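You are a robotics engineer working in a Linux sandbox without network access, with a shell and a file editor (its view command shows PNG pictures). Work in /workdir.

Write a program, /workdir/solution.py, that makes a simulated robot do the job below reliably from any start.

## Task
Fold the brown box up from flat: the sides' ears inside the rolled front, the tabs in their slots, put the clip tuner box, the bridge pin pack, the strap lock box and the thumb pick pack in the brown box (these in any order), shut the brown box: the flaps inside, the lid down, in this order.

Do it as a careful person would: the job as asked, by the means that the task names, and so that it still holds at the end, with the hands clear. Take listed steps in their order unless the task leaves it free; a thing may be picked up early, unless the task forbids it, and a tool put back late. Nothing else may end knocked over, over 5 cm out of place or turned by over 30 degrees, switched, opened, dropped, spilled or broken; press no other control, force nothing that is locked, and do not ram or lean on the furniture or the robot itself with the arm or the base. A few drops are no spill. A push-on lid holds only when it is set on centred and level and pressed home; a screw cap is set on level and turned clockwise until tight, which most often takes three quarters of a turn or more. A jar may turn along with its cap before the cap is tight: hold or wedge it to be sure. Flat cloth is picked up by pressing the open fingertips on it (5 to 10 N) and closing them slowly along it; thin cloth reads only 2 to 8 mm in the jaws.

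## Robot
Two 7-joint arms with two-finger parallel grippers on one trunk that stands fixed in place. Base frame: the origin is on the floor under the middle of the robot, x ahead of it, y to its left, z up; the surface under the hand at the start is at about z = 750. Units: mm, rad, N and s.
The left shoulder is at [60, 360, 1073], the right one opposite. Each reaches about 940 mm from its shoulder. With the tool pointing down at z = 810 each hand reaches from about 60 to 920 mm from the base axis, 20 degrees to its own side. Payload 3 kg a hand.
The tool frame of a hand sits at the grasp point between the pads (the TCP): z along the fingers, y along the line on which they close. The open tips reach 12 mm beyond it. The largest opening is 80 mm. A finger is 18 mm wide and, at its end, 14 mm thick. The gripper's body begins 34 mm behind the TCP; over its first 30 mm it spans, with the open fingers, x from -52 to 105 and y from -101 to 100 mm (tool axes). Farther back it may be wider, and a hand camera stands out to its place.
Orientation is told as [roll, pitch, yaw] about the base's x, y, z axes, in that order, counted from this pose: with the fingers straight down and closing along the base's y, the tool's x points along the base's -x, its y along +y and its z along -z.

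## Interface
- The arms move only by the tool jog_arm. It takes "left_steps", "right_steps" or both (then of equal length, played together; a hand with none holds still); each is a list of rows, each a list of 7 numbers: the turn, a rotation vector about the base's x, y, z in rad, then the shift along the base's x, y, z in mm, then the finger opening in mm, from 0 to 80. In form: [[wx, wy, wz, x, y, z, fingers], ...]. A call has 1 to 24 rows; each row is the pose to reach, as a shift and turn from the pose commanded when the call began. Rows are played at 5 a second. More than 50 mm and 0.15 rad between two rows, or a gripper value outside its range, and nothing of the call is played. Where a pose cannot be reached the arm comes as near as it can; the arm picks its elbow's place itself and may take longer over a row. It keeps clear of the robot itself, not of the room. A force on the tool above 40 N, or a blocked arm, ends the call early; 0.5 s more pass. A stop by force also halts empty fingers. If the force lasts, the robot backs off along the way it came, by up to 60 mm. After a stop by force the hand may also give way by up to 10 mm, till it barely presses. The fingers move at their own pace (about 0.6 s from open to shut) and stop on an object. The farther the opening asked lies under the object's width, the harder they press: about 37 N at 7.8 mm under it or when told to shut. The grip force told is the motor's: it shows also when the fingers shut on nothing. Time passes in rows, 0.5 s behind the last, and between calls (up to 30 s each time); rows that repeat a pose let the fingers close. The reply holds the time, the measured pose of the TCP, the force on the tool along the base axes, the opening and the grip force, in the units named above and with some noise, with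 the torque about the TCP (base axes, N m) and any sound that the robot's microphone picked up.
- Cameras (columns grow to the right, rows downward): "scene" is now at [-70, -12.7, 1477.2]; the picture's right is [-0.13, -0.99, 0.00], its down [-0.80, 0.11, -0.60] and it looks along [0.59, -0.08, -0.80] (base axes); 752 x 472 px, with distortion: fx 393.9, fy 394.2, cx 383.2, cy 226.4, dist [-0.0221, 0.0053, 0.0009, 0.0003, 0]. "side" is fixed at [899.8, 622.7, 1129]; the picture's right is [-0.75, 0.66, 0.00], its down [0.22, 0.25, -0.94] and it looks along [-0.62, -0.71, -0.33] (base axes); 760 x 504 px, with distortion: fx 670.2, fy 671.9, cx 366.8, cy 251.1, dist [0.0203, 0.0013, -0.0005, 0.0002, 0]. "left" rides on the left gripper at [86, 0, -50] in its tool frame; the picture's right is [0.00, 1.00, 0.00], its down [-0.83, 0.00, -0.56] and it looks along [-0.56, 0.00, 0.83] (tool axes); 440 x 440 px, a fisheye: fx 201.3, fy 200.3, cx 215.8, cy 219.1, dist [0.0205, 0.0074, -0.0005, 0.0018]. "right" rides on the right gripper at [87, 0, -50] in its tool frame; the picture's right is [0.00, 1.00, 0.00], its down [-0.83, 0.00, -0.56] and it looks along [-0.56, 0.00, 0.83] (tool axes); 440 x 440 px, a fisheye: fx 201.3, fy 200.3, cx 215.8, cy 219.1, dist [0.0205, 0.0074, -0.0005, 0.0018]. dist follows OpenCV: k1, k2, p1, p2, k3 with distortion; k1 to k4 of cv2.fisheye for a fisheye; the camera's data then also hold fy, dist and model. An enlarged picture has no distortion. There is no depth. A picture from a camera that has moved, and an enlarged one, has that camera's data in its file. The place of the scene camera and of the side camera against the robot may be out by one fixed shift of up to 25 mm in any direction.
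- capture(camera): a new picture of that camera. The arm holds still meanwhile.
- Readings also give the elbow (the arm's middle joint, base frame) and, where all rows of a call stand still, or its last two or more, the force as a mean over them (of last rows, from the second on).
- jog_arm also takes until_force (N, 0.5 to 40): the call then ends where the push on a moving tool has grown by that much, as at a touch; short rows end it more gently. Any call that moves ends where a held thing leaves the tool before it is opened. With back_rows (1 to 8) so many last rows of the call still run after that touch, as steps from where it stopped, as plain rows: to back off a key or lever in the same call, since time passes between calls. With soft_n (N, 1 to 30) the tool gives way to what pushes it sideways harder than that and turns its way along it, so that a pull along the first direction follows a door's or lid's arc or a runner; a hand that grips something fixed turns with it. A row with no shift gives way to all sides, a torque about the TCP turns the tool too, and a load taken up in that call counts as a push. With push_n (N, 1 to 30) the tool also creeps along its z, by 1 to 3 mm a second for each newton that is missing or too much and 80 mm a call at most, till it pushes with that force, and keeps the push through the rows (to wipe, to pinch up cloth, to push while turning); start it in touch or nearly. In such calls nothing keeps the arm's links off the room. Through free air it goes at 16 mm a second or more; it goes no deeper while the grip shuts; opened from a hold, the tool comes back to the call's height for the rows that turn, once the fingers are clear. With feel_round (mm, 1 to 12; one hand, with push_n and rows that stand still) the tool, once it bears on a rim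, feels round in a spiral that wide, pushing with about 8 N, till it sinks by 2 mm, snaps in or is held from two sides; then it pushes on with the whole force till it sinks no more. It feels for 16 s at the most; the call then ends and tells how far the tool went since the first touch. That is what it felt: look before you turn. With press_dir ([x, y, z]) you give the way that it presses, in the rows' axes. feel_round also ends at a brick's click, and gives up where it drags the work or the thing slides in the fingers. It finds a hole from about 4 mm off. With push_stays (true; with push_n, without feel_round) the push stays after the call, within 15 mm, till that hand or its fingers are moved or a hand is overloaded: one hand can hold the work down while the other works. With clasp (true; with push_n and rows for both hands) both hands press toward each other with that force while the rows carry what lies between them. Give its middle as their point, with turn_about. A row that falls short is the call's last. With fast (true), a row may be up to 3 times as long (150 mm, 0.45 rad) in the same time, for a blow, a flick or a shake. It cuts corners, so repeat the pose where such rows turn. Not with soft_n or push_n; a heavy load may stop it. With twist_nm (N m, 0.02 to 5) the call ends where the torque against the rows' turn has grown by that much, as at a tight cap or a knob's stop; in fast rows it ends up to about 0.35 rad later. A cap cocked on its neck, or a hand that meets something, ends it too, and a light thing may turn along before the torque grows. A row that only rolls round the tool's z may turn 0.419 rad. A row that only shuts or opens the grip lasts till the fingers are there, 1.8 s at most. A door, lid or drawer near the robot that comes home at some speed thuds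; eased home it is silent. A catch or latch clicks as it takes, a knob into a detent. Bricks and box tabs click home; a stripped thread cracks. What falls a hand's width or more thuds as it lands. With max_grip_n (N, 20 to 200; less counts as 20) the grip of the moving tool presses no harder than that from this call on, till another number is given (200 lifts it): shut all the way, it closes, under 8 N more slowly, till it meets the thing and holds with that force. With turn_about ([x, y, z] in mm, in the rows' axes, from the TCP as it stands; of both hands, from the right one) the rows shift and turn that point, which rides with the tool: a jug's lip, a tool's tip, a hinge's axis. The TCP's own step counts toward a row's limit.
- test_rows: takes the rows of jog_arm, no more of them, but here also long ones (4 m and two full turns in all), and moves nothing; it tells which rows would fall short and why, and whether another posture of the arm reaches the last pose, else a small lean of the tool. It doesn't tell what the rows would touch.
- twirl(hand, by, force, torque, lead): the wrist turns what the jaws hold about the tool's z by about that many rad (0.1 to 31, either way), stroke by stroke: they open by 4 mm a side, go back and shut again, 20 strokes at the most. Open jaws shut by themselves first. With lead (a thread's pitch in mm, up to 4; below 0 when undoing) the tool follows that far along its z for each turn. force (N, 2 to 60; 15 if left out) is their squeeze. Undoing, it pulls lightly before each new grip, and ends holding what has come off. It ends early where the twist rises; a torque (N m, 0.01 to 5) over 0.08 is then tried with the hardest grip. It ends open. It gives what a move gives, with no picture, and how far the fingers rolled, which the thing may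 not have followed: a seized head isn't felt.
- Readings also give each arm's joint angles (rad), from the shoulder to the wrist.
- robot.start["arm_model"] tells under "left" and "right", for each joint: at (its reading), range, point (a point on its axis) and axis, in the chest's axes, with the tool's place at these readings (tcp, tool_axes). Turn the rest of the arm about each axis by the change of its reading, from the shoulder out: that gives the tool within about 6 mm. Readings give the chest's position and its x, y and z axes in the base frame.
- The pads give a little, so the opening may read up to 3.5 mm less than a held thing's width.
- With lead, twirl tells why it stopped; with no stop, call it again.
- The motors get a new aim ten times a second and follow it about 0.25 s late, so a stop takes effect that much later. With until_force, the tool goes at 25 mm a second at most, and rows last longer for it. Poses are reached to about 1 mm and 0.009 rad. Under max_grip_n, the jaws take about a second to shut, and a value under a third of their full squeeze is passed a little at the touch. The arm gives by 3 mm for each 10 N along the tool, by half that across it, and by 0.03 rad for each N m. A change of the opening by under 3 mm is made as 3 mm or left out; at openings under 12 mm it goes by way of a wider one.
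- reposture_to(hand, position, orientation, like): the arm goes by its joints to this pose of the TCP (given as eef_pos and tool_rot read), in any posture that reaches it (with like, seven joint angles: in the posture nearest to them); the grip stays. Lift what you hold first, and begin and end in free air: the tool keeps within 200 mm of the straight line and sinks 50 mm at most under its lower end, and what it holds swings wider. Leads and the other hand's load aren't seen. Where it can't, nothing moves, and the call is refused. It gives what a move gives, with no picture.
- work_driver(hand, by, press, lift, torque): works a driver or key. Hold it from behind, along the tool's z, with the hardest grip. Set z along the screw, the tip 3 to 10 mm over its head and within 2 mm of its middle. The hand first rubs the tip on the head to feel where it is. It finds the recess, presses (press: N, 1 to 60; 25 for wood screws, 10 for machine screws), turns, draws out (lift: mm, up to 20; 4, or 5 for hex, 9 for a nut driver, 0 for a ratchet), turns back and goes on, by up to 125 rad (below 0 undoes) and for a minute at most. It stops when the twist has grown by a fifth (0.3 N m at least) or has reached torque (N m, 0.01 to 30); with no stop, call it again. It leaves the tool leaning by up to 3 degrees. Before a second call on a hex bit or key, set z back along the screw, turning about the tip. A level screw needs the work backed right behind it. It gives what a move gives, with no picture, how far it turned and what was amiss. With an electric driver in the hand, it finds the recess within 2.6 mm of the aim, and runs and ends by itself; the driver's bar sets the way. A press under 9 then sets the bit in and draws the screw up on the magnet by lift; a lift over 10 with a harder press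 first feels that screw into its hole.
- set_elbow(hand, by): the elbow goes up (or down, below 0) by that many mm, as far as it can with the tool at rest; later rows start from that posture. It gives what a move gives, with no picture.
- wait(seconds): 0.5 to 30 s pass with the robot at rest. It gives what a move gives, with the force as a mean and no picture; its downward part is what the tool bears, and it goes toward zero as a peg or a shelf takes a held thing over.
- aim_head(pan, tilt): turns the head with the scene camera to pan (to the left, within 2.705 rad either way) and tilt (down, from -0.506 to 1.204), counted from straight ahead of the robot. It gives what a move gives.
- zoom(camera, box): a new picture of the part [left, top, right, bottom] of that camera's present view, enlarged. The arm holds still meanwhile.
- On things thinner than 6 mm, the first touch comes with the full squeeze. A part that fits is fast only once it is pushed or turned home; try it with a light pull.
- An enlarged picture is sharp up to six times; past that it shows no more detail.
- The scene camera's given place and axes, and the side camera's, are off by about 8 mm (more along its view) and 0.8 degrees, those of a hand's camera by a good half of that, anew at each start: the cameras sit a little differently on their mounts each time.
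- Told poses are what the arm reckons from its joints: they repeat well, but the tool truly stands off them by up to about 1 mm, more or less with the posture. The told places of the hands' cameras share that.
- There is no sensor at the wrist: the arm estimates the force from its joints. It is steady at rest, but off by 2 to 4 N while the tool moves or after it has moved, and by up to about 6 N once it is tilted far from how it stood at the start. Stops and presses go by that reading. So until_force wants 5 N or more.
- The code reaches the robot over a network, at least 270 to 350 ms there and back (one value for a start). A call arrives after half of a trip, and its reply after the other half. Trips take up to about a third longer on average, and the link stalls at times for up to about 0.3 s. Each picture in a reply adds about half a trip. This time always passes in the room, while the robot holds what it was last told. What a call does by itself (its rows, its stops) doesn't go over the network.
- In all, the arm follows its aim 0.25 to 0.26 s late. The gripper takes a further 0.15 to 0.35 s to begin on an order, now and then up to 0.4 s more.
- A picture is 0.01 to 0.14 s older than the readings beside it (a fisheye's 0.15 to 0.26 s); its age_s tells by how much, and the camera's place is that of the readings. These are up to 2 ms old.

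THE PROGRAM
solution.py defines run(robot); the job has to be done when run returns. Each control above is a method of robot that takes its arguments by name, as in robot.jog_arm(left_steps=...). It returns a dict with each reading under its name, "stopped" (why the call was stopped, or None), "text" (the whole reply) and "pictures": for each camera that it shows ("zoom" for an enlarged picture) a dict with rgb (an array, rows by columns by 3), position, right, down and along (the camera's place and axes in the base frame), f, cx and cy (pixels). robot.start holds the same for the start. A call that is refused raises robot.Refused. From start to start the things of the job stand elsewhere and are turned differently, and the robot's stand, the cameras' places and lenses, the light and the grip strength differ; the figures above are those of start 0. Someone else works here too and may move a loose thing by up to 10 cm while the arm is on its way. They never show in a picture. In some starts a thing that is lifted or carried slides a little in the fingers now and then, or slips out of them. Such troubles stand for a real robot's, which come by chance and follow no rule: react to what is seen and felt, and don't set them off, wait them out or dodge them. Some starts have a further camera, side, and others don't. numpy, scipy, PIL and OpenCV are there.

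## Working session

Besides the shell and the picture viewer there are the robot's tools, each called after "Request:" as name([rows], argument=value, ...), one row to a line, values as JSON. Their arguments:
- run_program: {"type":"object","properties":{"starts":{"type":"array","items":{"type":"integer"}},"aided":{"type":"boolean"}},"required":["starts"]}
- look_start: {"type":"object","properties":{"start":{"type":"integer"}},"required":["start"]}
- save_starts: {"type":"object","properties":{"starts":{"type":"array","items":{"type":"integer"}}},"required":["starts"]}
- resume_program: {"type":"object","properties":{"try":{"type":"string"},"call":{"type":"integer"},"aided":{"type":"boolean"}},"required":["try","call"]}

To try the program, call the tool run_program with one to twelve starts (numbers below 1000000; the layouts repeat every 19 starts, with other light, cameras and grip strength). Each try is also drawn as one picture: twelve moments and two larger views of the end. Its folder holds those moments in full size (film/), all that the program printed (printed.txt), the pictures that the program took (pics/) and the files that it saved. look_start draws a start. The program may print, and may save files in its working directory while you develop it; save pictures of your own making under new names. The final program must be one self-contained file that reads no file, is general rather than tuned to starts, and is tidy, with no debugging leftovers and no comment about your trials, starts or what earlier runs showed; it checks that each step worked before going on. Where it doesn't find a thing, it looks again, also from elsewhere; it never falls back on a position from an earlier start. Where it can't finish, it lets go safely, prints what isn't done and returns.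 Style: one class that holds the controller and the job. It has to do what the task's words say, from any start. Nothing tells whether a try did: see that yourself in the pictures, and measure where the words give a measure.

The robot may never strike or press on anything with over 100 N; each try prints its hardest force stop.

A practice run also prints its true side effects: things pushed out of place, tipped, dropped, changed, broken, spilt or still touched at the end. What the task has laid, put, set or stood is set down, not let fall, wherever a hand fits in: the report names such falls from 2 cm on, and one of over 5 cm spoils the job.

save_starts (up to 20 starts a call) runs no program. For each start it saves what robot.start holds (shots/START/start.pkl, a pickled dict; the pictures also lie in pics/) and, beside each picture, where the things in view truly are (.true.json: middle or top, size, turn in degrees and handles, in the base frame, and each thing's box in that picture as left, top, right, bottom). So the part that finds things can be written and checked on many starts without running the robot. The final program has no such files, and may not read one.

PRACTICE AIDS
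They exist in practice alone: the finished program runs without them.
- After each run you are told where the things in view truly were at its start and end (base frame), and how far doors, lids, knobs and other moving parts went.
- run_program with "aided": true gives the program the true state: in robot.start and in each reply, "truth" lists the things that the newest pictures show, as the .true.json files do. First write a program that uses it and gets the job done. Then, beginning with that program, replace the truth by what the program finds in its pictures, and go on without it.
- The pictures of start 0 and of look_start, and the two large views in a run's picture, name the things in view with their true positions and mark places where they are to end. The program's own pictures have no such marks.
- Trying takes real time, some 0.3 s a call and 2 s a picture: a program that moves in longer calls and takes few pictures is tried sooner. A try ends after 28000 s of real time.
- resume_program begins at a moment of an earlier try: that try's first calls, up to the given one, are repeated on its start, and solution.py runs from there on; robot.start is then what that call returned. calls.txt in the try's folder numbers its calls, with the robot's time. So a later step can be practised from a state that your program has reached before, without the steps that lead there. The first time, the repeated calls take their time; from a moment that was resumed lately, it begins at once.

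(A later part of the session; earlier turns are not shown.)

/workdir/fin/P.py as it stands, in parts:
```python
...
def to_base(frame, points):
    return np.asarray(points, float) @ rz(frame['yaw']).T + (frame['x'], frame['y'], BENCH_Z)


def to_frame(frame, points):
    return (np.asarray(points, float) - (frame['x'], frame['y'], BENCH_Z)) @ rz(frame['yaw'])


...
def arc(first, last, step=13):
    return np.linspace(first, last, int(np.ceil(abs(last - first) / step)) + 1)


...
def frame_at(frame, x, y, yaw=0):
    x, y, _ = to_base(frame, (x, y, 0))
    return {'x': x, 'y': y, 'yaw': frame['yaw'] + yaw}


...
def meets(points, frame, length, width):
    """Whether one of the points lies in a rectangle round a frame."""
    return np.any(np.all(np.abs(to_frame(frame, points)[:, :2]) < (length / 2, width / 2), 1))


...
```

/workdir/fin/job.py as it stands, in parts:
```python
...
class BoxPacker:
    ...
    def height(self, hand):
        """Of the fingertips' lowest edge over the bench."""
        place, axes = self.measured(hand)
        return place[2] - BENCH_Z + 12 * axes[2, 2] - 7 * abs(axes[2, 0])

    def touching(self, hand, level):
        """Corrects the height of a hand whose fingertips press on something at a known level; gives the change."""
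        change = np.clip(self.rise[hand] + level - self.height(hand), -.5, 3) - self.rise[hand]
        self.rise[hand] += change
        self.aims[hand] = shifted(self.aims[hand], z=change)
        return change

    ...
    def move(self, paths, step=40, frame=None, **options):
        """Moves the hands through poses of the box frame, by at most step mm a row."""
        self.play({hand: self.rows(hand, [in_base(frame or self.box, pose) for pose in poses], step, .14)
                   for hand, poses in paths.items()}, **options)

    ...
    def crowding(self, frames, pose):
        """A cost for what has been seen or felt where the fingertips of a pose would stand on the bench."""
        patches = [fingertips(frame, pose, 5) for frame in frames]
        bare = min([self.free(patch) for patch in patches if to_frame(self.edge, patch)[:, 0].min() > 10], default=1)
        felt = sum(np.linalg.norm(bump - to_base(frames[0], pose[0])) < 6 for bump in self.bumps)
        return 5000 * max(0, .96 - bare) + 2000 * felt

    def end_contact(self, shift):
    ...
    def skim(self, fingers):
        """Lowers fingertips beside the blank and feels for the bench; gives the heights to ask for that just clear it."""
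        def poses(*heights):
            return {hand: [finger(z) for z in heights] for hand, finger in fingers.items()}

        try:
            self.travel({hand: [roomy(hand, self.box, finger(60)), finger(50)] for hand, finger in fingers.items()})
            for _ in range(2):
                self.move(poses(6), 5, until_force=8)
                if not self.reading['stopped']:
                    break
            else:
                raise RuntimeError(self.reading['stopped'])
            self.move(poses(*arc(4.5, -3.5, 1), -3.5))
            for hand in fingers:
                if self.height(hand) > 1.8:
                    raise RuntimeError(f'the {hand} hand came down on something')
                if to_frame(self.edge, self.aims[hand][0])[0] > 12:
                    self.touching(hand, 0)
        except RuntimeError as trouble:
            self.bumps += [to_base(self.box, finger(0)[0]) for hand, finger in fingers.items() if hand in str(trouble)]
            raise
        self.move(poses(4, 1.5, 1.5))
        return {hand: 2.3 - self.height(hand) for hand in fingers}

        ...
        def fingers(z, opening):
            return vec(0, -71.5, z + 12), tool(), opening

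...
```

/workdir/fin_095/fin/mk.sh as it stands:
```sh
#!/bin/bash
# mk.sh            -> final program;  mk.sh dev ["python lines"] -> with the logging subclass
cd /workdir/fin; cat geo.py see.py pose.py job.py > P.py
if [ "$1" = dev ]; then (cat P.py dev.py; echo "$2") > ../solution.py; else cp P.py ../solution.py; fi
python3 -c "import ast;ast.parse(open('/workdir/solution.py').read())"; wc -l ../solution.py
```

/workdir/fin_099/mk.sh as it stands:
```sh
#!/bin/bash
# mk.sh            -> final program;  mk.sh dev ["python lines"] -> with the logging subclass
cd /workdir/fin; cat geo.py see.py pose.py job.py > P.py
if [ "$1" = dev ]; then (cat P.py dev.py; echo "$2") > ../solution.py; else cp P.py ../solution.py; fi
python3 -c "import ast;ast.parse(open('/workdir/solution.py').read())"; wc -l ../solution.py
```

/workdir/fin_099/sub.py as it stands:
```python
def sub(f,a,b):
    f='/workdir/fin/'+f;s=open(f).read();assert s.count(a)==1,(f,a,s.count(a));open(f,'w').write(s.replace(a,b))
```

```bash
cd /workdir/fin && cat > e3.py <<'EOF'
from sub import sub
sub('job.py', '''        felt = sum(np.linalg.norm(bump - to_base(frames[0], pose[0])) < 6 for bump in self.bumps)
        return 5000 * max(0, .96 - bare) + 2000 * felt
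''', '''        spots = [frame_at(frame, *pose[0][:2]) for frame in frames]
        return (5000 * max(0, .96 - bare) + 1000 * any(meets(self.overlying, spot, 50, 34) for spot in spots)
                + 2000 * sum(meets([bump], spots[0], 12, 12) for bump in self.bumps))
''')
sub('job.py', '''            self.move(poses(*arc(4.5, -3.5, 1), -3.5))
            for hand in fingers:
                if self.height(hand) > 1.8:
                    raise RuntimeError(f'the {hand} hand came down on something')
                if to_frame(self.edge, self.aims[hand][0])[0] > 12:
                    self.touching(hand, 0)
''', '''            feeling = [hand for hand in fingers if to_frame(self.edge, self.aims[hand][0])[0] > 30]
            self.move({hand: [finger(z) for z in arc(4.5, -3.5 if hand in feeling else 1.5, 1)]
                       for hand, finger in fingers.items()})
            for hand in fingers:
                if self.height(hand) > (1.8 if hand in feeling else 3):
                    raise RuntimeError(f'the {hand} hand came down on something')
                if hand in feeling:
                    self.touching(hand, 0)
''')
EOF
python3 e3.py && ./mk.sh dev && for r in 095 096 097 098 099; do for d in ../runs/${r}_*; do echo "$(basename $d) $(grep -E 'heard: click' $d/log.txt | cut -c1-60 | tr '\n' ' ') $(grep -E 'look.* in=' $d/log.txt | grep -oE 'fr=[0-9/-]+ to=[0-9/-]+ in=[0-9/-]+' | tr '\n' ';') $(grep -E 'shot.* in=' $d/log.txt | tail -1 | grep -oE 'to=[0-9]+ in=[0-9]+')"; done; done 2>/dev/null | awk 'NF>2' | cut -c1-170
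```

```text
1738 ../solution.py
095_start15   ! 403.7 press:1253 heard: click, click stopped in row 8 (r  fr=90/89 to=90/86 in=90/93; to=86 in=94
095_start23   ! 482.1 press:1253 heard: click, click  fr=90/89 to=90/89 in=90/90; to=86 in=93
095_start27   ! 447.2 press:1253 heard: click, click stopped in row 12 (  fr=90/90 to=90/84 in=90/95; to=80 in=100
095_start30   ! 576.5 press:1253 heard: click, click  fr=90/90 to=90/82 in=90/97; to=79 in=100
095_start35   ! 525.5 press:1253 heard: click, click  fr=90/89 to=90/88 in=90/91; to=86 in=93
095_start36   ! 504.1 press:1253 heard: click, click  fr=90/89 to=90/89 in=90/90; to=87 in=92
095_start40   ! 514.2 press:1253 heard: click, click  fr=90/89 to=90/87 in=90/92; to=86 in=93
095_start43   ! 488.8 press:1253 heard: click, click  fr=90/89 to=90/89 in=90/90; to=88 in=91
095_start51   ! 675.8 press:1253 heard: click, click  fr=90/89 to=90/88 in=90/91; to=87 in=92
098_start57   ! 483.4 press:1282 heard: click, click  fr=90/89 to=90/86 in=90/93; to=86 in=93
098_start58   ! 465.4 press:1282 heard: click, click  fr=53/90 to=51/71 in=64/107;fr=49/52 to=51/55 in=64/28;fr=90/89 to=90/89 in=90/90; to=88 in=91
098_start60   ! 396.8 press:1282 heard: click, click  fr=90/89 to=90/86 in=90/93; to=84 in=95
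098_start61   ! 499.7 press:1282 heard: click, click  fr=90/89 to=90/89 in=90/90; to=88 in=92
098_start63   ! 408.3 press:1282 heard: click, click  fr=90/89 to=90/85 in=90/94; to=83 in=96
098_start64   ! 459.3 press:1282 heard: click, click  fr=90/89 to=90/89 in=90/90; to=88 in=91
098_start66   to=0 in=0
098_start68   ! 560.1 press:1282 heard: click, click  fr=90/89 to=90/89 in=90/90; to=88 in=91
098_start71   ! 509.0 press:1282 heard: click, click  fr=90/90 to=90/82 in=90/98; to=77 in=102
098_start75   ! 523.6 press:1282 heard: click, click stopped in row 9 (r  fr=90/89 to=90/90 in=90/90; to=88 in=91
099_start66   ! 367.9 press:1305 heard: click, click  fr=90/89 to=90/87 in=90/92; to=86 in=94
099_start69   ! 525.1 press:1305 heard: click, click  fr=90/89 to=90/89 in=90/90; to=88 in=92
099_start81   ! 472.8 press:1305 heard: click, click  fr=90/89 to=90/90 in=90/90; to=88 in=91
099_start84   ! 427.2 press:1305 heard: click, click  fr=90/89 to=90/89 in=90/90; to=87 in=92
099_start86   ! 490.5 press:1305 heard: click, click  fr=90/89 to=90/89 in=90/90; to=88 in=92
099_start88   ! 632.6 press:1305 heard: click, click  fr=90/89 to=90/89 in=90/90; to=88 in=92
099_start89   ! 552.4 press:1305 heard: click, click  fr=90/89 to=90/89 in=90/90; to=88 in=91
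099_start91   ! 488.8 press:1305 heard: click, click  fr=90/89 to=90/89 in=90/90; to=87 in=92
099_start92   ! 483.4 press:1305 heard: click, click  fr=90/89 to=90/86 in=90/93; to=84 in=95
099_start93   ! 480.4 press:1305 heard: click, click  fr=90/89 to=90/90 in=90/90; to=89 in=91
```

```bash
cd /workdir/fin && ls && cat mk.sh && wc -l geo.py see.py pose.py job.py dev.py && ./mk.sh dev && wc -l ../solution.py
```

```text
P.py
dev.py
e1.py
e2.py
e3.py
geo.py
job.py
kb.py
kc.py
kd.py
ke.py
kf.py
kg.py
kh.py
kmap.py
krec.py
ksim.py
mk.sh
old
pose.py
probe.py
probe2.py
pshow.py
see.py
show.py
sub.py
surveys.pkl
t10.py
t11.py
t12.py
t13.py
t3.py
t5.py
t6.py
t7.py
t8.py
t9.py
top.py
x1.py
x2.py
x3.py
x4.py
y1.py
y2.py
#!/bin/bash
# mk.sh            -> final program;  mk.sh dev ["python lines"] -> with the logging subclass
cd /workdir/fin; cat geo.py see.py pose.py job.py > P.py
if [ "$1" = dev ]; then (cat P.py dev.py; echo "$2") > ../solution.py; else cp P.py ../solution.py; fi
python3 -c "import ast;ast.parse(open('/workdir/solution.py').read())"; wc -l ../solution.py
  107 geo.py
  343 see.py
  240 pose.py
  869 job.py
  178 dev.py
 1737 total
1738 ../solution.py
1738 ../solution.py
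```

Request:
run_program(starts=[95,97,99,100,104,105,106,107,108,110,112,113], aided=true)

```text
start 95: the program ran to its end; ended at 800 s after 388 calls; force stops 0; side effects: none; picture: runs/103_start95/film.png
truly, at the start (base frame, mm): brown box middle [470.0, -182.0, 751.0], turned 3.0 degrees; clip tuner box middle [413.0, -466.0, 759.0], turned -106.0 degrees; brown box inside top [470.0, -181.0, 753.0], turned 3.0 degrees; bridge pin pack middle [383.0, 216.0, 758.0], turned -86.0 degrees; strap lock box middle [568.0, -462.0, 759.0], turned 48.0 degrees; thumb pick pack middle [511.0, 246.0, 758.0], turned -52.0 degrees; brown box inner wall middle [480.0, -355.0, 751.0], turned to 0.0 degrees (shut 90.0, open 0.0); brown box wall top middle [479.0, -327.0, 751.0], turned to -0.0 degrees (shut 90.0, open 0.0); brown box front wall middle [477.0, -299.0, 751.0], turned to -0.0 degrees (shut 90.0, open 0.0); brown box left front ear middle [383.0, -305.0, 751.0], turned to -0.0 degrees (shut 90.0, open 0.0); brown box right front ear middle [571.0, -294.0, 751.0], turned to -0.0 degrees (shut 90.0, open 0.0); brown box left lid wing middle [373.0, 44.0, 751.0], turned to 0.0 degrees (shut 90.0, open 0.0); brown box lid middle [457.0, 46.0, 751.0], turned to 0.0 degrees (shut 90.0, open 0.0); brown box lid flap middle [450.0, 152.0, 751.0], turned to 0.0 degrees (shut 90.0, open 0.0); brown box left back ear middle [369.0, -72.0, 751.0], turned to 0.0 degrees (shut 90.0, open 0.0); brown box back wall middle [463.0, -66.0, 751.0], turned to -0.0 degrees (shut 90.0, open 0.0)
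truly, at the end (base frame, mm): brown box middle [461.0, -125.0, 751.0], turned -1.0 degrees; clip tuner box middle [438.0, -157.0, 762.0], turned 179.0 degrees; brown box inside top [461.0, -124.0, 753.0], turned -1.0 degrees; bridge pin pack middle [495.0, -152.0, 761.0], turned -91.0 degrees; strap lock box middle [485.0, -84.0, 762.0], turned -1.0 degrees; thumb pick pack middle [427.0, -89.0, 761.0], turned -91.0 degrees; brown box wall top middle [460.0, -214.0, 802.0], turned to 87.9 degrees (shut 90.0, open 0.0); brown box right front ear middle [500.0, -214.0, 777.0], turned to 89.6 degrees (shut 90.0, open 0.0); brown box front wall middle [460.0, -217.0, 777.0], turned to 89.4 degrees (shut 90.0, open 0.0); brown box inner wall middle [460.0, -210.0, 777.0], turned to 91.3 degrees (shut 90.0, open 0.0); brown box lid flap middle [460.0, -206.0, 775.0], turned to 85.4 degrees (shut 90.0, open 0.0); brown box left front ear middle [420.0, -213.0, 777.0], turned to 89.6 degrees (shut 90.0, open 0.0); brown box lid middle [461.0, -118.0, 799.0], turned to 94.3 degrees (shut 90.0, open 0.0); brown box right side middle [530.0, -126.0, 777.0], turned to 89.8 degrees (shut 90.0, open 0.0); brown box right lid wing middle [526.0, -122.0, 779.0], turned to 90.2 degrees (shut 90.0, open 0.0); guitar pick middle [668.0, 336.0, 752.0], turned -60.0 degrees
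truly, parts that move: brown box inner wall turns from 90 (shut) to 0 (open) degrees: 0 at the start, 0 to 105.2 on the way, 91.3 at the end; brown box wall top turns from 90 (shut) to 0 (open) degrees: -0 at the start, -0 to 97.4 on the way, 87.9 at the end; brown box front wall turns from 90 (shut) to 0 (open) degrees: -0 at the start, -0.1 to 90.3 on the way, 89.4 at the end; brown box left front ear turns from 90 (shut) to 0 (open) degrees: -0 at the start, -61.1 to 155 on the way, 89.6 at the end; brown box right front ear turns from 90 (shut) to 0 (open) degrees: -0 at the start, -50.9 to 89.8 on the way, 89.6 at the end; brown box left lid wing turns from 90 (shut) to 0 (open) degrees: 0 at the start, -0.1 to 168.1 on the way, 90.5 at the end; brown box lid turns from 90 (shut) to 0 (open) degrees: 0 at the start, -2.8 to 94.3 on the way, 94.3 at the end; brown box lid flap turns from 90 (shut) to 0 (open) degrees: 0 at the start, 0 to 114.7 on the way, 85.4 at the end
Trouble while trying to clear the way: the bridge pin pack slipped out

start 97: the program ran to its end; ended at 809 s after 400 calls; force stops 0; side effects: none; picture: runs/103_start97/film.png
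truly, at the start (base frame, mm): brown box middle [486.0, -74.0, 751.0], turned -16.0 degrees; clip tuner box middle [390.0, -339.0, 759.0], turned -106.0 degrees; brown box inside top [486.0, -72.0, 753.0], turned -16.0 degrees; bridge pin pack middle [518.0, 341.0, 758.0], turned -59.0 degrees; strap lock box middle [580.0, -267.0, 759.0], turned -88.0 degrees; thumb pick pack middle [374.0, 267.0, 758.0], turned -127.0 degrees; cross screwdriver middle [645.0, 270.0, 765.0], turned -97.0 degrees; largest hex key middle [727.0, 280.0, 765.0], turned to -0.0 degrees (shut 0.0, open 180.0); second hex key middle [733.0, 286.0, 765.0], turned to -0.0 degrees (shut 0.0, open 180.0); third hex key middle [737.0, 291.0, 765.0], turned to -0.0 degrees (shut 0.0, open 180.0); brown box inner wall middle [437.0, -240.0, 751.0], turned to -0.0 degrees (shut 90.0, open 0.0); smallest hex key middle [741.0, 297.0, 765.0], turned to -0.0 degrees (shut 0.0, open 180.0); brown box lid flap middle [580.0, 248.0, 751.0], turned to 0.0 degrees (shut 90.0, open 0.0); folding hex key set middle [735.0, 280.0, 761.0], turned -78.0 degrees; brown box wall top middle [445.0, -213.0, 751.0], turned to -0.0 degrees (shut 90.0, open 0.0); brown box front wall middle [453.0, -186.0, 751.0], turned to -0.0 degrees (shut 90.0, open 0.0)
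truly, at the end (base frame, mm): brown box middle [462.0, -125.0, 751.0], turned 1.0 degrees; clip tuner box middle [441.0, -159.0, 762.0], turned -180.0 degrees; brown box inside top [462.0, -123.0, 753.0], turned 1.0 degrees; bridge pin pack middle [500.0, -154.0, 761.0], turned -90.0 degrees; strap lock box middle [486.0, -87.0, 762.0], turned -180.0 degrees; thumb pick pack middle [429.0, -92.0, 761.0], turned -89.0 degrees; brown box wall top middle [463.0, -213.0, 802.0], turned to 88.4 degrees (shut 90.0, open 0.0); brown box right front ear middle [503.0, -213.0, 777.0], turned to 89.6 degrees (shut 90.0, open 0.0); brown box front wall middle [463.0, -217.0, 777.0], turned to 89.4 degrees (shut 90.0, open 0.0); brown box inner wall middle [463.0, -210.0, 777.0], turned to 90.8 degrees (shut 90.0, open 0.0); brown box lid flap middle [463.0, -205.0, 775.0], turned to 85.6 degrees (shut 90.0, open 0.0); brown box left front ear middle [423.0, -214.0, 777.0], turned to 89.6 degrees (shut 90.0, open 0.0); cross screwdriver middle [645.0, 270.0, 766.0], turned -97.0 degrees; brown box lid middle [462.0, -118.0, 799.0], turned to 94.2 degrees (shut 90.0, open 0.0); brown box right side middle [531.0, -124.0, 777.0], turned to 89.7 degrees (shut 90.0, open 0.0); brown box right lid wing middle [527.0, -120.0, 779.0], turned to 89.5 degrees (shut 90.0, open 0.0)
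truly, parts that move: largest hex key turns from 0 (shut) to 180 (open) degrees: -0 at the start, -0 to -0 on the way, -0 at the end; second hex key turns from 0 (shut) to 180 (open) degrees: -0 at the start, -0 to -0 on the way, -0 at the end; third hex key turns from 0 (shut) to 180 (open) degrees: -0 at the start, -0 to -0 on the way, -0 at the end; brown box inner wall turns from 90 (shut) to 0 (open) degrees: -0 at the start, -0 to 105.2 on the way, 90.8 at the end; smallest hex key turns from 0 (shut) to 180 (open) degrees: -0 at the start, -0 to -0 on the way, -0 at the end; brown box lid flap turns from 90 (shut) to 0 (open) degrees: 0 at the start, -0.1 to 112.2 on the way, 85.6 at the end; brown box wall top turns from 90 (shut) to 0 (open) degrees: -0 at the start, -0 to 97.9 on the way, 88.4 at the end; brown box front wall turns from 90 (shut) to 0 (open) degrees: -0 at the start, -0.1 to 90.5 on the way, 89.4 at the end

start 99: the program ran to its end; ended at 1008 s after 469 calls; force stops 0; side effects: none; picture: runs/103_start99/film.png
truly, at the start (base frame, mm): brown box middle [405.0, -122.0, 751.0], turned -8.0 degrees; clip tuner box middle [350.0, -391.0, 759.0], turned -67.0 degrees; brown box inside top [405.0, -120.0, 753.0], turned -8.0 degrees; bridge pin pack middle [314.0, 287.0, 758.0], turned -81.0 degrees; strap lock box middle [472.0, -397.0, 759.0], turned -11.0 degrees; thumb pick pack middle [420.0, 306.0, 758.0], turned -63.0 degrees; brown box right front ear middle [482.0, -251.0, 751.0], turned to -0.0 degrees (shut 90.0, open 0.0); brown box inner wall middle [382.0, -294.0, 751.0], turned to 0.0 degrees (shut 90.0, open 0.0); brown box wall top middle [386.0, -266.0, 751.0], turned to -0.0 degrees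 (shut 90.0, open 0.0); brown box front wall middle [389.0, -238.0, 751.0], turned to -0.0 degrees (shut 90.0, open 0.0); brown box right side middle [498.0, -135.0, 751.0], turned to -0.0 degrees (shut 90.0, open 0.0); microfibre cloth middle [687.0, -352.0, 753.0], its own corners [[552.0, -240.0, 753.0], [573.0, -478.0, 754.0], [814.0, -459.0, 753.0], [793.0, -221.0, 753.0]], 100% lying open; marker pen middle [585.0, -110.0, 759.0], turned -99.0 degrees; largest hex key middle [676.0, 181.0, 765.0], turned to -0.0 degrees (shut 0.0, open 180.0); second hex key middle [682.0, 186.0, 765.0], turned to -0.0 degrees (shut 0.0, open 180.0); third hex key middle [687.0, 192.0, 765.0], turned to -0.0 degrees (shut 0.0, open 180.0)
truly, at the end (base frame, mm): brown box middle [438.0, -98.0, 751.0], turned 0.0 degrees; clip tuner box middle [412.0, -132.0, 762.0], turned -180.0 degrees; brown box inside top [438.0, -96.0, 753.0], turned 0.0 degrees; bridge pin pack middle [477.0, -129.0, 761.0], turned -89.0 degrees; strap lock box middle [460.0, -59.0, 762.0], turned 0.0 degrees; thumb pick pack middle [403.0, -62.0, 761.0], turned -89.0 degrees; brown box wall top middle [439.0, -186.0, 802.0], turned to 88.4 degrees (shut 90.0, open 0.0); brown box right front ear middle [479.0, -186.0, 777.0], turned to 89.6 degrees (shut 90.0, open 0.0); brown box front wall middle [439.0, -190.0, 777.0], turned to 89.4 degrees (shut 90.0, open 0.0); brown box inner wall middle [439.0, -182.0, 777.0], turned to 90.8 degrees (shut 90.0, open 0.0); brown box lid flap middle [439.0, -178.0, 776.0], turned to 86.5 degrees (shut 90.0, open 0.0); brown box left front ear middle [399.0, -186.0, 777.0], turned to 89.6 degrees (shut 90.0, open 0.0); brown box lid middle [438.0, -91.0, 799.0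], turned to 93.4 degrees (shut 90.0, open 0.0); cross screwdriver middle [595.0, 170.0, 765.0], turned -97.0 degrees; brown box right side middle [508.0, -98.0, 777.0], turned to 89.7 degrees (shut 90.0, open 0.0); brown box right lid wing middle [502.0, -94.0, 779.0], turned to 92.6 degrees (shut 90.0, open 0.0)
truly, parts that move: brown box right front ear turns from 90 (shut) to 0 (open) degrees: -0 at the start, -56.4 to 90 on the way, 89.6 at the end; brown box inner wall turns from 90 (shut) to 0 (open) degrees: 0 at the start, 0 to 106.5 on the way, 90.8 at the end; brown box wall top turns from 90 (shut) to 0 (open) degrees: -0 at the start, -0.2 to 97.7 on the way, 88.4 at the end; brown box front wall turns from 90 (shut) to 0 (open) degrees: -0 at the start, -0 to 90.5 on the way, 89.4 at the end; brown box right side turns from 90 (shut) to 0 (open) degrees: -0 at the start, -0 to 154.8 on the way, 89.7 at the end; largest hex key turns from 0 (shut) to 180 (open) degrees: -0 at the start, -0 to -0 on the way, -0 at the end; second hex key turns from 0 (shut) to 180 (open) degrees: -0 at the start, -0 to -0 on the way, -0 at the end; third hex key turns from 0 (shut) to 180 (open) degrees: -0 at the start, -0 to -0 on the way, -0 at the end
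Trouble while trying to fold the far wing: out of reach of the right hand
Trouble while trying to fold the far wing: out of reach of the right hand
Trouble while trying to fold the far wing: out of reach of the right hand
Trouble while trying to fold the near wing and far wing: could not fold the far wing
Trouble while trying to fold the far wing: out of reach of the right hand
Trouble while trying to fold the far wing: out of reach of the right hand
Trouble while trying to fold the far wing: out of reach of the right hand
Trouble while trying to fold the near wing and far wing: could not fold the far wing

start 100: the program ran to its end; ended at 776 s after 373 calls; force stops 0; side effects: none; picture: runs/103_start100/film.png
truly, at the start (base frame, mm): brown box middle [330.0, 4.0, 751.0], turned -17.0 degrees; clip tuner box middle [317.0, -297.0, 759.0], turned -78.0 degrees; brown box inside top [330.0, 6.0, 753.0], turned -17.0 degrees; bridge pin pack middle [290.0, 462.0, 758.0], turned -162.0 degrees; strap lock box middle [409.0, -273.0, 759.0], turned -159.0 degrees; thumb pick pack middle [458.0, 434.0, 758.0], turned -90.0 degrees; cross screwdriver middle [545.0, 320.0, 765.0], turned -97.0 degrees; largest hex key middle [627.0, 330.0, 765.0], turned to -0.0 degrees (shut 0.0, open 180.0); second hex key middle [633.0, 336.0, 765.0], turned to -0.0 degrees (shut 0.0, open 180.0); third hex key middle [638.0, 342.0, 765.0], turned to -0.0 degrees (shut 0.0, open 180.0); folding hex key set middle [635.0, 330.0, 761.0], turned -78.0 degrees; smallest hex key middle [641.0, 347.0, 765.0], turned to -0.0 degrees (shut 0.0, open 180.0); microfibre cloth middle [637.0, -202.0, 753.0], its own corners [[502.0, -90.0, 753.0], [523.0,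 -328.0, 754.0], [764.0, -309.0, 753.0], [743.0, -71.0, 753.0]], 100% lying open; felt polishing block middle [630.0, 170.0, 763.0], turned -18.0 degrees; brown box right lid wing middle [476.0, 202.0, 751.0], turned to 0.0 degrees (shut 90.0, open 0.0); marker pen middle [535.0, 40.0, 759.0], turned -99.0 degrees
truly, at the end (base frame, mm): brown box middle [410.0, -56.0, 751.0], turned 0.0 degrees; clip tuner box middle [383.0, -88.0, 762.0], turned 179.0 degrees; brown box inside top [410.0, -54.0, 753.0], turned 0.0 degrees; bridge pin pack middle [446.0, -82.0, 761.0], turned -90.0 degrees; strap lock box middle [432.0, -14.0, 762.0], turned -179.0 degrees; thumb pick pack middle [376.0, -19.0, 761.0], turned -90.0 degrees; brown box wall top middle [411.0, -144.0, 802.0], turned to 87.7 degrees (shut 90.0, open 0.0); brown box right front ear middle [450.0, -144.0, 777.0], turned to 89.6 degrees (shut 90.0, open 0.0); brown box front wall middle [411.0, -148.0, 777.0], turned to 89.4 degrees (shut 90.0, open 0.0); brown box inner wall middle [410.0, -140.0, 777.0], turned to 91.5 degrees (shut 90.0, open 0.0); brown box lid flap middle [410.0, -136.0, 775.0], turned to 85.5 degrees (shut 90.0, open 0.0); cross screwdriver middle [545.0, 320.0, 765.0], turned -97.0 degrees; brown box left front ear middle [371.0, -145.0, 777.0], turned to 89.6 degrees (shut 90.0, open 0.0); brown box lid middle [410.0, -49.0, 798.0], turned to 94.3 degrees (shut 90.0, open 0.0); brown box right side middle [479.0, -55.0, 777.0], turned to 89.6 degrees (shut 90.0, open 0.0); largest hex key middle [627.0, 330.0, 765.0], turned to -0.0 degrees (shut 0.0, open 180.0)
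truly, parts that move: largest hex key turns from 0 (shut) to 180 (open) degrees: -0 at the start, -0 to -0 on the way, -0 at the end; second hex key turns from 0 (shut) to 180 (open) degrees: -0 at the start, -0 to -0 on the way, -0 at the end; third hex key turns from 0 (shut) to 180 (open) degrees: -0 at the start, -0 to -0 on the way, -0 at the end; smallest hex key turns from 0 (shut) to 180 (open) degrees: -0 at the start, -0 to -0 on the way, -0 at the end; brown box right lid wing turns from 90 (shut) to 0 (open) degrees: 0 at the start, 0 to 167.6 on the way, 90 at the end; brown box right front ear turns from 90 (shut) to 0 (open) degrees: -0 at the start, -59 to 91 on the way, 89.6 at the end; brown box lid flap turns from 90 (shut) to 0 (open) degrees: 0 at the start, -0.1 to 118.2 on the way, 85.5 at the end; brown box lid turns from 90 (shut) to 0 (open) degrees: 0 at the start, -2 to 94.3 on the way, 94.3 at the end
Trouble while trying to fold the near wing: out of reach of the left hand

start 104: the program ran to its end; ended at 737 s after 344 calls; force stops 0; side effects: none; picture: runs/103_start104/film.png
truly, at the start (base frame, mm): brown box middle [602.0, -53.0, 751.0], turned -11.0 degrees; clip tuner box middle [562.0, -379.0, 759.0], turned -51.0 degrees; brown box inside top [602.0, -51.0, 753.0], turned -11.0 degrees; bridge pin pack middle [575.0, 362.0, 758.0], turned -77.0 degrees; strap lock box middle [705.0, -387.0, 759.0], turned 65.0 degrees; thumb pick pack middle [694.0, 354.0, 758.0], turned -164.0 degrees; brown box left lid wing middle [562.0, 190.0, 751.0], turned to 0.0 degrees (shut 90.0, open 0.0); brown box inner wall middle [570.0, -223.0, 751.0], turned to 0.0 degrees (shut 90.0, open 0.0); brown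 box left back ear middle [531.0, 79.0, 751.0], turned to 0.0 degrees (shut 90.0, open 0.0); brown box wall top middle [575.0, -196.0, 751.0], turned to -0.0 degrees (shut 90.0, open 0.0); brown box lid middle [644.0, 171.0, 751.0], turned to 0.0 degrees (shut 90.0, open 0.0); brown box left front ear middle [488.0, -151.0, 751.0], turned to -0.0 degrees (shut 90.0, open 0.0); brown box back wall middle [624.0, 62.0, 751.0], turned to -0.0 degrees (shut 90.0, open 0.0); brown box front wall middle [580.0, -168.0, 751.0], turned to -0.0 degrees (shut 90.0, open 0.0); brown box lid flap middle [664.0, 276.0, 751.0], turned to 0.0 degrees (shut 90.0, open 0.0); brown box right lid wing middle [728.0, 159.0, 751.0], turned to 0.0 degrees (shut 90.0, open 0.0)
truly, at the end (base frame, mm): brown box middle [565.0, -53.0, 751.0], turned -1.0 degrees; clip tuner box middle [542.0, -84.0, 762.0], turned 179.0 degrees; brown box inside top [565.0, -52.0, 753.0], turned -1.0 degrees; bridge pin pack middle [603.0, -81.0, 761.0], turned -91.0 degrees; strap lock box middle [595.0, -10.0, 762.0], turned -1.0 degrees; thumb pick pack middle [533.0, -18.0, 761.0], turned -92.0 degrees; brown box wall top middle [564.0, -142.0, 802.0], turned to 85.2 degrees (shut 90.0, open 0.0); brown box right front ear middle [604.0, -142.0, 777.0], turned to 89.6 degrees (shut 90.0, open 0.0); brown box front wall middle [564.0, -145.0, 777.0], turned to 89.4 degrees (shut 90.0, open 0.0); brown box lid flap middle [564.0, -134.0, 782.0], turned to 88.2 degrees (shut 90.0, open 0.0); brown box inner wall middle [564.0, -138.0, 777.0], turned to 94.0 degrees (shut 90.0, open 0.0); brown box left front ear middle [524.0, -141.0, 777.0], turned to 89.6 degrees (shut 90.0, open 0.0); brown box lid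 middle [565.0, -47.0, 802.0], turned to 91.5 degrees (shut 90.0, open 0.0); brown box right lid wing middle [630.0, -51.0, 782.0], turned to 88.9 degrees (shut 90.0, open 0.0); brown box right side middle [634.0, -54.0, 777.0], turned to 89.8 degrees (shut 90.0, open 0.0); brown box left lid wing middle [500.0, -49.0, 782.0], turned to 87.8 degrees (shut 90.0, open 0.0)
truly, parts that move: brown box left lid wing turns from 90 (shut) to 0 (open) degrees: 0 at the start, -0.1 to 161.3 on the way, 87.8 at the end; brown box inner wall turns from 90 (shut) to 0 (open) degrees: 0 at the start, 0 to 109 on the way, 94 at the end; brown box left back ear turns from 90 (shut) to 0 (open) degrees: 0 at the start, -58.3 to 172 on the way, 93.6 at the end; brown box wall top turns from 90 (shut) to 0 (open) degrees: -0 at the start, -0 to 97.5 on the way, 85.2 at the end; brown box lid turns from 90 (shut) to 0 (open) degrees: 0 at the start, -2.4 to 91.5 on the way, 91.5 at the end; brown box left front ear turns from 90 (shut) to 0 (open) degrees: -0 at the start, -58.4 to 154.1 on the way, 89.6 at the end; brown box back wall turns from 90 (shut) to 0 (open) degrees: -0 at the start, -0 to 90.6 on the way, 88.1 at the end; brown box front wall turns from 90 (shut) to 0 (open) degrees: -0 at the start, -0.1 to 90.6 on the way, 89.4 at the end
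Trouble while trying to pack the clip tuner box: the clip tuner box slipped out

start 105: the program ran to its end; ended at 816 s after 381 calls; force stops 0; side effects: none; picture: runs/103_start105/film.png
truly, at the start (base frame, mm): brown box middle [371.0, -71.0, 751.0], turned 18.0 degrees; clip tuner box middle [270.0, -312.0, 759.0], turned -87.0 degrees; brown box inside top [370.0, -70.0, 753.0], turned 18.0 degrees; bridge pin pack middle [370.0, 397.0, 758.0], turned -150.0 degrees; strap lock box middle [412.0, -322.0, 759.0], turned -11.0 degrees; thumb pick pack middle [420.0, 295.0, 758.0], turned -64.0 degrees; felt polishing block middle [630.0, 120.0, 763.0], turned -18.0 degrees; largest hex key middle [627.0, 280.0, 765.0], turned to -0.0 degrees (shut 0.0, open 180.0); second hex key middle [633.0, 286.0, 765.0], turned to -0.0 degrees (shut 0.0, open 180.0); third hex key middle [637.0, 292.0, 765.0], turned to -0.0 degrees (shut 0.0, open 180.0); folding hex key set middle [635.0, 280.0, 761.0], turned -78.0 degrees; cross screwdriver middle [545.0, 270.0, 765.0], turned -97.0 degrees; smallest hex key middle [641.0, 297.0, 765.0], turned to -0.0 degrees (shut 0.0, open 180.0); felt oiling block middle [612.0, 30.0, 763.0], turned 18.0 degrees; brown box inner wall middle [424.0, -236.0, 751.0], turned to 0.0 degrees (shut 90.0, open 0.0); brown box right front ear middle [497.0, -154.0, 751.0], turned to -0.0 degrees (shut 90.0, open 0.0)
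truly, at the end (base frame, mm): brown box middle [417.0, -53.0, 751.0], turned 1.0 degrees; clip tuner box middle [396.0, -86.0, 762.0], turned -179.0 degrees; brown box inside top [417.0, -51.0, 753.0], turned 1.0 degrees; bridge pin pack middle [459.0, -80.0, 761.0], turned -88.0 degrees; strap lock box middle [445.0, -11.0, 762.0], turned 2.0 degrees; thumb pick pack middle [383.0, -18.0, 761.0], turned -87.0 degrees; brown box wall top middle [419.0, -141.0, 802.0], turned to 88.6 degrees (shut 90.0, open 0.0); brown box right front ear middle [459.0, -140.0, 777.0], turned to 89.6 degrees (shut 90.0, open 0.0); brown box front wall middle [419.0, -144.0, 777.0], turned to 89.4 degrees (shut 90.0, open 0.0); brown box inner wall middle [419.0, -137.0, 777.0], turned to 90.6 degrees (shut 90.0, open 0.0); brown box lid flap middle [419.0, -133.0, 776.0], turned to 85.8 degrees (shut 90.0, open 0.0); brown box left front ear middle [379.0, -142.0, 777.0], turned to 89.6 degrees (shut 90.0, open 0.0); cross screwdriver middle [545.0, 270.0, 765.0], turned -97.0 degrees; brown box lid middle [417.0, -45.0, 799.0], turned to 94.0 degrees (shut 90.0, open 0.0); largest hex key middle [627.0, 280.0, 765.0], turned to -0.0 degrees (shut 0.0, open 180.0); brown box right side middle [487.0, -51.0, 777.0], turned to 89.5 degrees (shut 90.0, open 0.0)
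truly, parts that move: largest hex key turns from 0 (shut) to 180 (open) degrees: -0 at the start, -0 to -0 on the way, -0 at the end; second hex key turns from 0 (shut) to 180 (open) degrees: -0 at the start, -0 to -0 on the way, -0 at the end; third hex key turns from 0 (shut) to 180 (open) degrees: -0 at the start, -0 to -0 on the way, -0 at the end; smallest hex key turns from 0 (shut) to 180 (open) degrees: -0 at the start, -0 to -0 on the way, -0 at the end; brown box inner wall turns from 90 (shut) to 0 (open) degrees: 0 at the start, -0.1 to 101 on the way, 90.6 at the end; brown box right front ear turns from 90 (shut) to 0 (open) degrees: -0 at the start, -59.2 to 90.3 on the way, 89.6 at the end; brown box right lid wing turns from 90 (shut) to 0 (open) degrees: 0 at the start, -0.1 to 172 on the way, 89.8 at the end; brown box wall top turns from 90 (shut) to 0 (open) degrees: -0 at the start, -0.1 to 97.8 on the way, 88.6 at the end

start 106: the program ran to its end; ended at 900 s after 451 calls; force stops 0; side effects: none; picture: runs/103_start106/film.png
truly, at the start (base frame, mm): brown box middle [483.0, -132.0, 751.0], turned -11.0 degrees; clip tuner box middle [414.0, -395.0, 759.0], turned -79.0 degrees; brown box inside top [483.0, -130.0, 753.0], turned -11.0 degrees; bridge pin pack middle [387.0, 321.0, 758.0], turned -129.0 degrees; strap lock box middle [546.0, -351.0, 759.0], turned -97.0 degrees; thumb pick pack middle [489.0, 282.0, 758.0], turned -132.0 degrees; brown box right lid wing middle [609.0, 80.0, 751.0], turned to -0.0 degrees (shut 90.0, open 0.0); brown box lid middle [526.0, 92.0, 751.0], turned to -0.0 degrees (shut 90.0, open 0.0); brown box lid flap middle [546.0, 197.0, 751.0], turned to 0.0 degrees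 (shut 90.0, open 0.0); cross screwdriver middle [645.0, 220.0, 765.0], turned -97.0 degrees; brown box left lid wing middle [444.0, 111.0, 751.0], turned to 0.0 degrees (shut 90.0, open 0.0); felt polishing block middle [730.0, 70.0, 763.0], turned -18.0 degrees; largest hex key middle [727.0, 230.0, 765.0], turned to -0.0 degrees (shut 0.0, open 180.0); brown box back wall middle [505.0, -17.0, 751.0], turned to -0.0 degrees (shut 90.0, open 0.0); brown box right back ear middle [597.0, -35.0, 751.0], turned to 0.0 degrees (shut 90.0, open 0.0); second hex key middle [733.0, 236.0, 765.0], turned to -0.0 degrees (shut 0.0, open 180.0)
truly, at the end (base frame, mm): brown box middle [464.0, -138.0, 751.0], turned 0.0 degrees; clip tuner box middle [440.0, -172.0, 762.0], turned 180.0 degrees; brown box inside top [464.0, -136.0, 753.0], turned 0.0 degrees; bridge pin pack middle [498.0, -167.0, 761.0], turned -87.0 degrees; strap lock box middle [487.0, -96.0, 762.0], turned -178.0 degrees; thumb pick pack middle [429.0, -107.0, 761.0], turned -89.0 degrees; brown box wall top middle [465.0, -226.0, 802.0], turned to 87.0 degrees (shut 90.0, open 0.0); brown box right front ear middle [504.0, -226.0, 777.0], turned to 89.6 degrees (shut 90.0, open 0.0); brown box front wall middle [465.0, -230.0, 777.0], turned to 89.4 degrees (shut 90.0, open 0.0); brown box inner wall middle [465.0, -222.0, 777.0], turned to 92.2 degrees (shut 90.0, open 0.0); brown box lid flap middle [465.0, -218.0, 775.0], turned to 85.8 degrees (shut 90.0, open 0.0); brown box left front ear middle [425.0, -226.0, 777.0], turned to 89.6 degrees (shut 90.0, open 0.0); cross screwdriver middle [645.0, 220.0, 765.0], turned -97.0 degrees; brown box lid middle [464.0, -131.0, 799.0], turned to 94.0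 degrees (shut 90.0, open 0.0); brown box right side middle [533.0, -138.0, 777.0], turned to 89.6 degrees (shut 90.0, open 0.0); brown box right lid wing middle [528.0, -133.0, 779.0], turned to 92.9 degrees (shut 90.0, open 0.0)
truly, parts that move: brown box right lid wing turns from 90 (shut) to 0 (open) degrees: -0 at the start, -0.1 to 172 on the way, 92.9 at the end; brown box lid turns from 90 (shut) to 0 (open) degrees: -0 at the start, -0.1 to 94 on the way, 94 at the end; brown box lid flap turns from 90 (shut) to 0 (open) degrees: 0 at the start, -1 to 118.8 on the way, 85.8 at the end; brown box left lid wing turns from 90 (shut) to 0 (open) degrees: 0 at the start, -0.1 to 168.4 on the way, 90.6 at the end; largest hex key turns from 0 (shut) to 180 (open) degrees: -0 at the start, -0 to -0 on the way, -0 at the end; brown box back wall turns from 90 (shut) to 0 (open) degrees: -0 at the start, -2.5 to 90.5 on the way, 87.9 at the end; brown box right back ear turns from 90 (shut) to 0 (open) degrees: 0 at the start, -55.2 to 92.5 on the way, 89.8 at the end; second hex key turns from 0 (shut) to 180 (open) degrees: -0 at the start, -0 to -0 on the way, -0 at the end
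Trouble while trying to pack the strap lock box: a finger came down on something
Trouble while trying to pack the strap lock box: the strap lock box has moved

start 107: the program ran to its end; ended at 524 s after 255 calls; force stops 0; side effects: none; picture: runs/103_start107/film.png
truly, at the start (base frame, mm): brown box middle [420.0, -62.0, 751.0], turned 22.0 degrees; clip tuner box middle [366.0, -329.0, 759.0], turned -98.0 degrees; brown box inside top [419.0, -61.0, 753.0], turned 22.0 degrees; bridge pin pack middle [402.0, 389.0, 758.0], turned -78.0 degrees; strap lock box middle [443.0, -328.0, 759.0], turned -145.0 degrees; thumb pick pack middle [488.0, 382.0, 758.0], turned 160.0 degrees; brown box inner wall middle [485.0, -223.0, 751.0], turned to 0.0 degrees (shut 90.0, open 0.0); brown box wall top middle [474.0, -197.0, 751.0], turned to -0.0 degrees (shut 90.0, open 0.0); microfibre cloth middle [687.0, -252.0, 753.0], its own corners [[552.0, -140.0, 753.0], [573.0, -378.0, 754.0], [814.0, -359.0, 753.0], [793.0, -121.0, 753.0]], 100% lying open; brown box front wall middle [464.0, -170.0, 751.0], turned to -0.0 degrees (shut 90.0, open 0.0); cross screwdriver middle [595.0, 270.0, 765.0], turned -97.0 degrees; brown box right front ear middle [551.0, -136.0, 751.0], turned to -0.0 degrees (shut 90.0, open 0.0); largest hex key middle [676.0, 281.0, 765.0], turned to -0.0 degrees (shut 0.0, open 180.0); second hex key middle [682.0, 286.0, 765.0], turned to -0.0 degrees (shut 0.0, open 180.0); third hex key middle [687.0, 292.0, 765.0], turned to -0.0 degrees (shut 0.0, open 180.0); smallest hex key middle [691.0, 298.0, 765.0], turned to -0.0 degrees (shut 0.0, open 180.0)
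truly, at the end (base frame, mm): brown box middle [422.0, -78.0, 752.0], turned 4.0 degrees; clip tuner box middle [504.0, -329.0, 759.0], turned -86.0 degrees; brown box inside top [422.0, -76.0, 753.0], turned 4.0 degrees; bridge pin pack middle [402.0, 389.0, 758.0], turned -78.0 degrees; strap lock box middle [442.0, -331.0, 759.0], turned 179.0 degrees; thumb pick pack middle [488.0, 382.0, 758.0], turned 160.0 degrees; brown box inner wall middle [434.0, -250.0, 752.0], turned to -0.0 degrees (shut 90.0, open 0.0); brown box right front ear middle [516.0, -189.0, 770.0], turned to -0.2 degrees (shut 90.0, open 0.0); brown box wall top middle [432.0, -222.0, 752.0], turned to -0.1 degrees (shut 90.0, open 0.0); brown box front wall middle [430.0, -194.0, 752.0], turned to 0.0 degrees (shut 90.0, open 0.0); brown box lid flap middle [400.0, 257.0, 752.0], turned to 0.1 degrees (shut 90.0, open 0.0); brown box left front ear middle [343.0, -201.0, 768.0], turned to -0.2 degrees (shut 90.0, open 0.0); cross screwdriver middle [595.0, 270.0, 765.0], turned -97.0 degrees; brown box right lid wing middle [490.0, 159.0, 757.0], turned to 14.8 degrees (shut 90.0, open 0.0); brown box lid middle [407.0, 150.0, 752.0], turned to -0.1 degrees (shut 90.0, open 0.0); rusty stripped screw middle [609.0, 419.0, 753.0], turned 39.0 degrees
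truly, parts that move: brown box inner wall turns from 90 (shut) to 0 (open) degrees: 0 at the start, 0 to 0.1 on the way, -0 at the end; brown box wall top turns from 90 (shut) to 0 (open) degrees: -0 at the start, -0.1 to 0.1 on the way, -0.1 at the end; brown box front wall turns from 90 (shut) to 0 (open) degrees: -0 at the start, -0.1 to 1 on the way, 0 at the end; brown box right front ear turns from 90 (shut) to 0 (open) degrees: -0 at the start, -0.2 to 0.1 on the way, -0.2 at the end; largest hex key turns from 0 (shut) to 180 (open) degrees: -0 at the start, -0 to -0 on the way, -0 at the end; second hex key turns from 0 (shut) to 180 (open) degrees: -0 at the start, -0 to -0 on the way, -0 at the end; third hex key turns from 0 (shut) to 180 (open) degrees: -0 at the start, -0 to -0 on the way, -0 at the end; smallest hex key turns from 0 (shut) to 180 (open) degrees: -0 at the start, -0 to -0 on the way, -0 at the end
Trouble while trying to fold the far wing: out of reach of the right hand
Trouble while trying to fold the far wing: out of reach of the right hand
Trouble while trying to fold the far wing: out of reach of the right hand
Trouble while trying to fold the near wing and far wing: could not fold the far wing
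Trouble while trying to fold the far wing: out of reach of the right hand
Trouble while trying to fold the far wing: out of reach of the right hand
Trouble while trying to fold the far wing: out of reach of the right hand
Trouble while trying to fold the near wing and far wing: could not fold the far wing
Trouble while trying to fold the far wing: out of reach of the right hand
Trouble while trying to fold the far wing: out of reach of the right hand
Trouble while trying to fold the far wing: out of reach of the right hand
Trouble while trying to fold the near wing and far wing: could not fold the far wing
Not done: folding the box up, packing the goods, shutting the box (could not fold the near wing and far wing).

start 108: the program ran to its end; ended at 819 s after 400 calls; force stops 0; side effects: none; picture: runs/103_start108/film.png
truly, at the start (base frame, mm): brown box middle [484.0, -3.0, 751.0], turned -16.0 degrees; clip tuner box middle [422.0, -279.0, 759.0], turned -117.0 degrees; brown box inside top [484.0, -1.0, 753.0], turned -16.0 degrees; bridge pin pack middle [376.0, 395.0, 758.0], turned -102.0 degrees; strap lock box middle [545.0, -337.0, 759.0], turned -34.0 degrees; thumb pick pack middle [379.0, 243.0, 758.0], turned -132.0 degrees; brown box lid middle [547.0, 216.0, 751.0], turned to 0.0 degrees (shut 90.0, open 0.0); cross screwdriver middle [645.0, 270.0, 765.0], turned -97.0 degrees; brown box right lid wing middle [629.0, 196.0, 751.0], turned to -0.0 degrees (shut 90.0, open 0.0); brown box lid flap middle [577.0, 319.0, 751.0], turned to 0.0 degrees (shut 90.0, open 0.0); brown box inner wall middle [435.0, -169.0, 751.0], turned to -0.0 degrees (shut 90.0, open 0.0); brown box wall top middle [443.0, -143.0,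 751.0], turned to -0.0 degrees (shut 90.0, open 0.0); brown box left lid wing middle [467.0, 243.0, 751.0], turned to 0.0 degrees (shut 90.0, open 0.0); brown box right front ear middle [541.0, -142.0, 751.0], turned to 0.0 degrees (shut 90.0, open 0.0); brown box front wall middle [451.0, -115.0, 751.0], turned to -0.0 degrees (shut 90.0, open 0.0); brown box back wall middle [516.0, 109.0, 751.0], turned to -0.0 degrees (shut 90.0, open 0.0)
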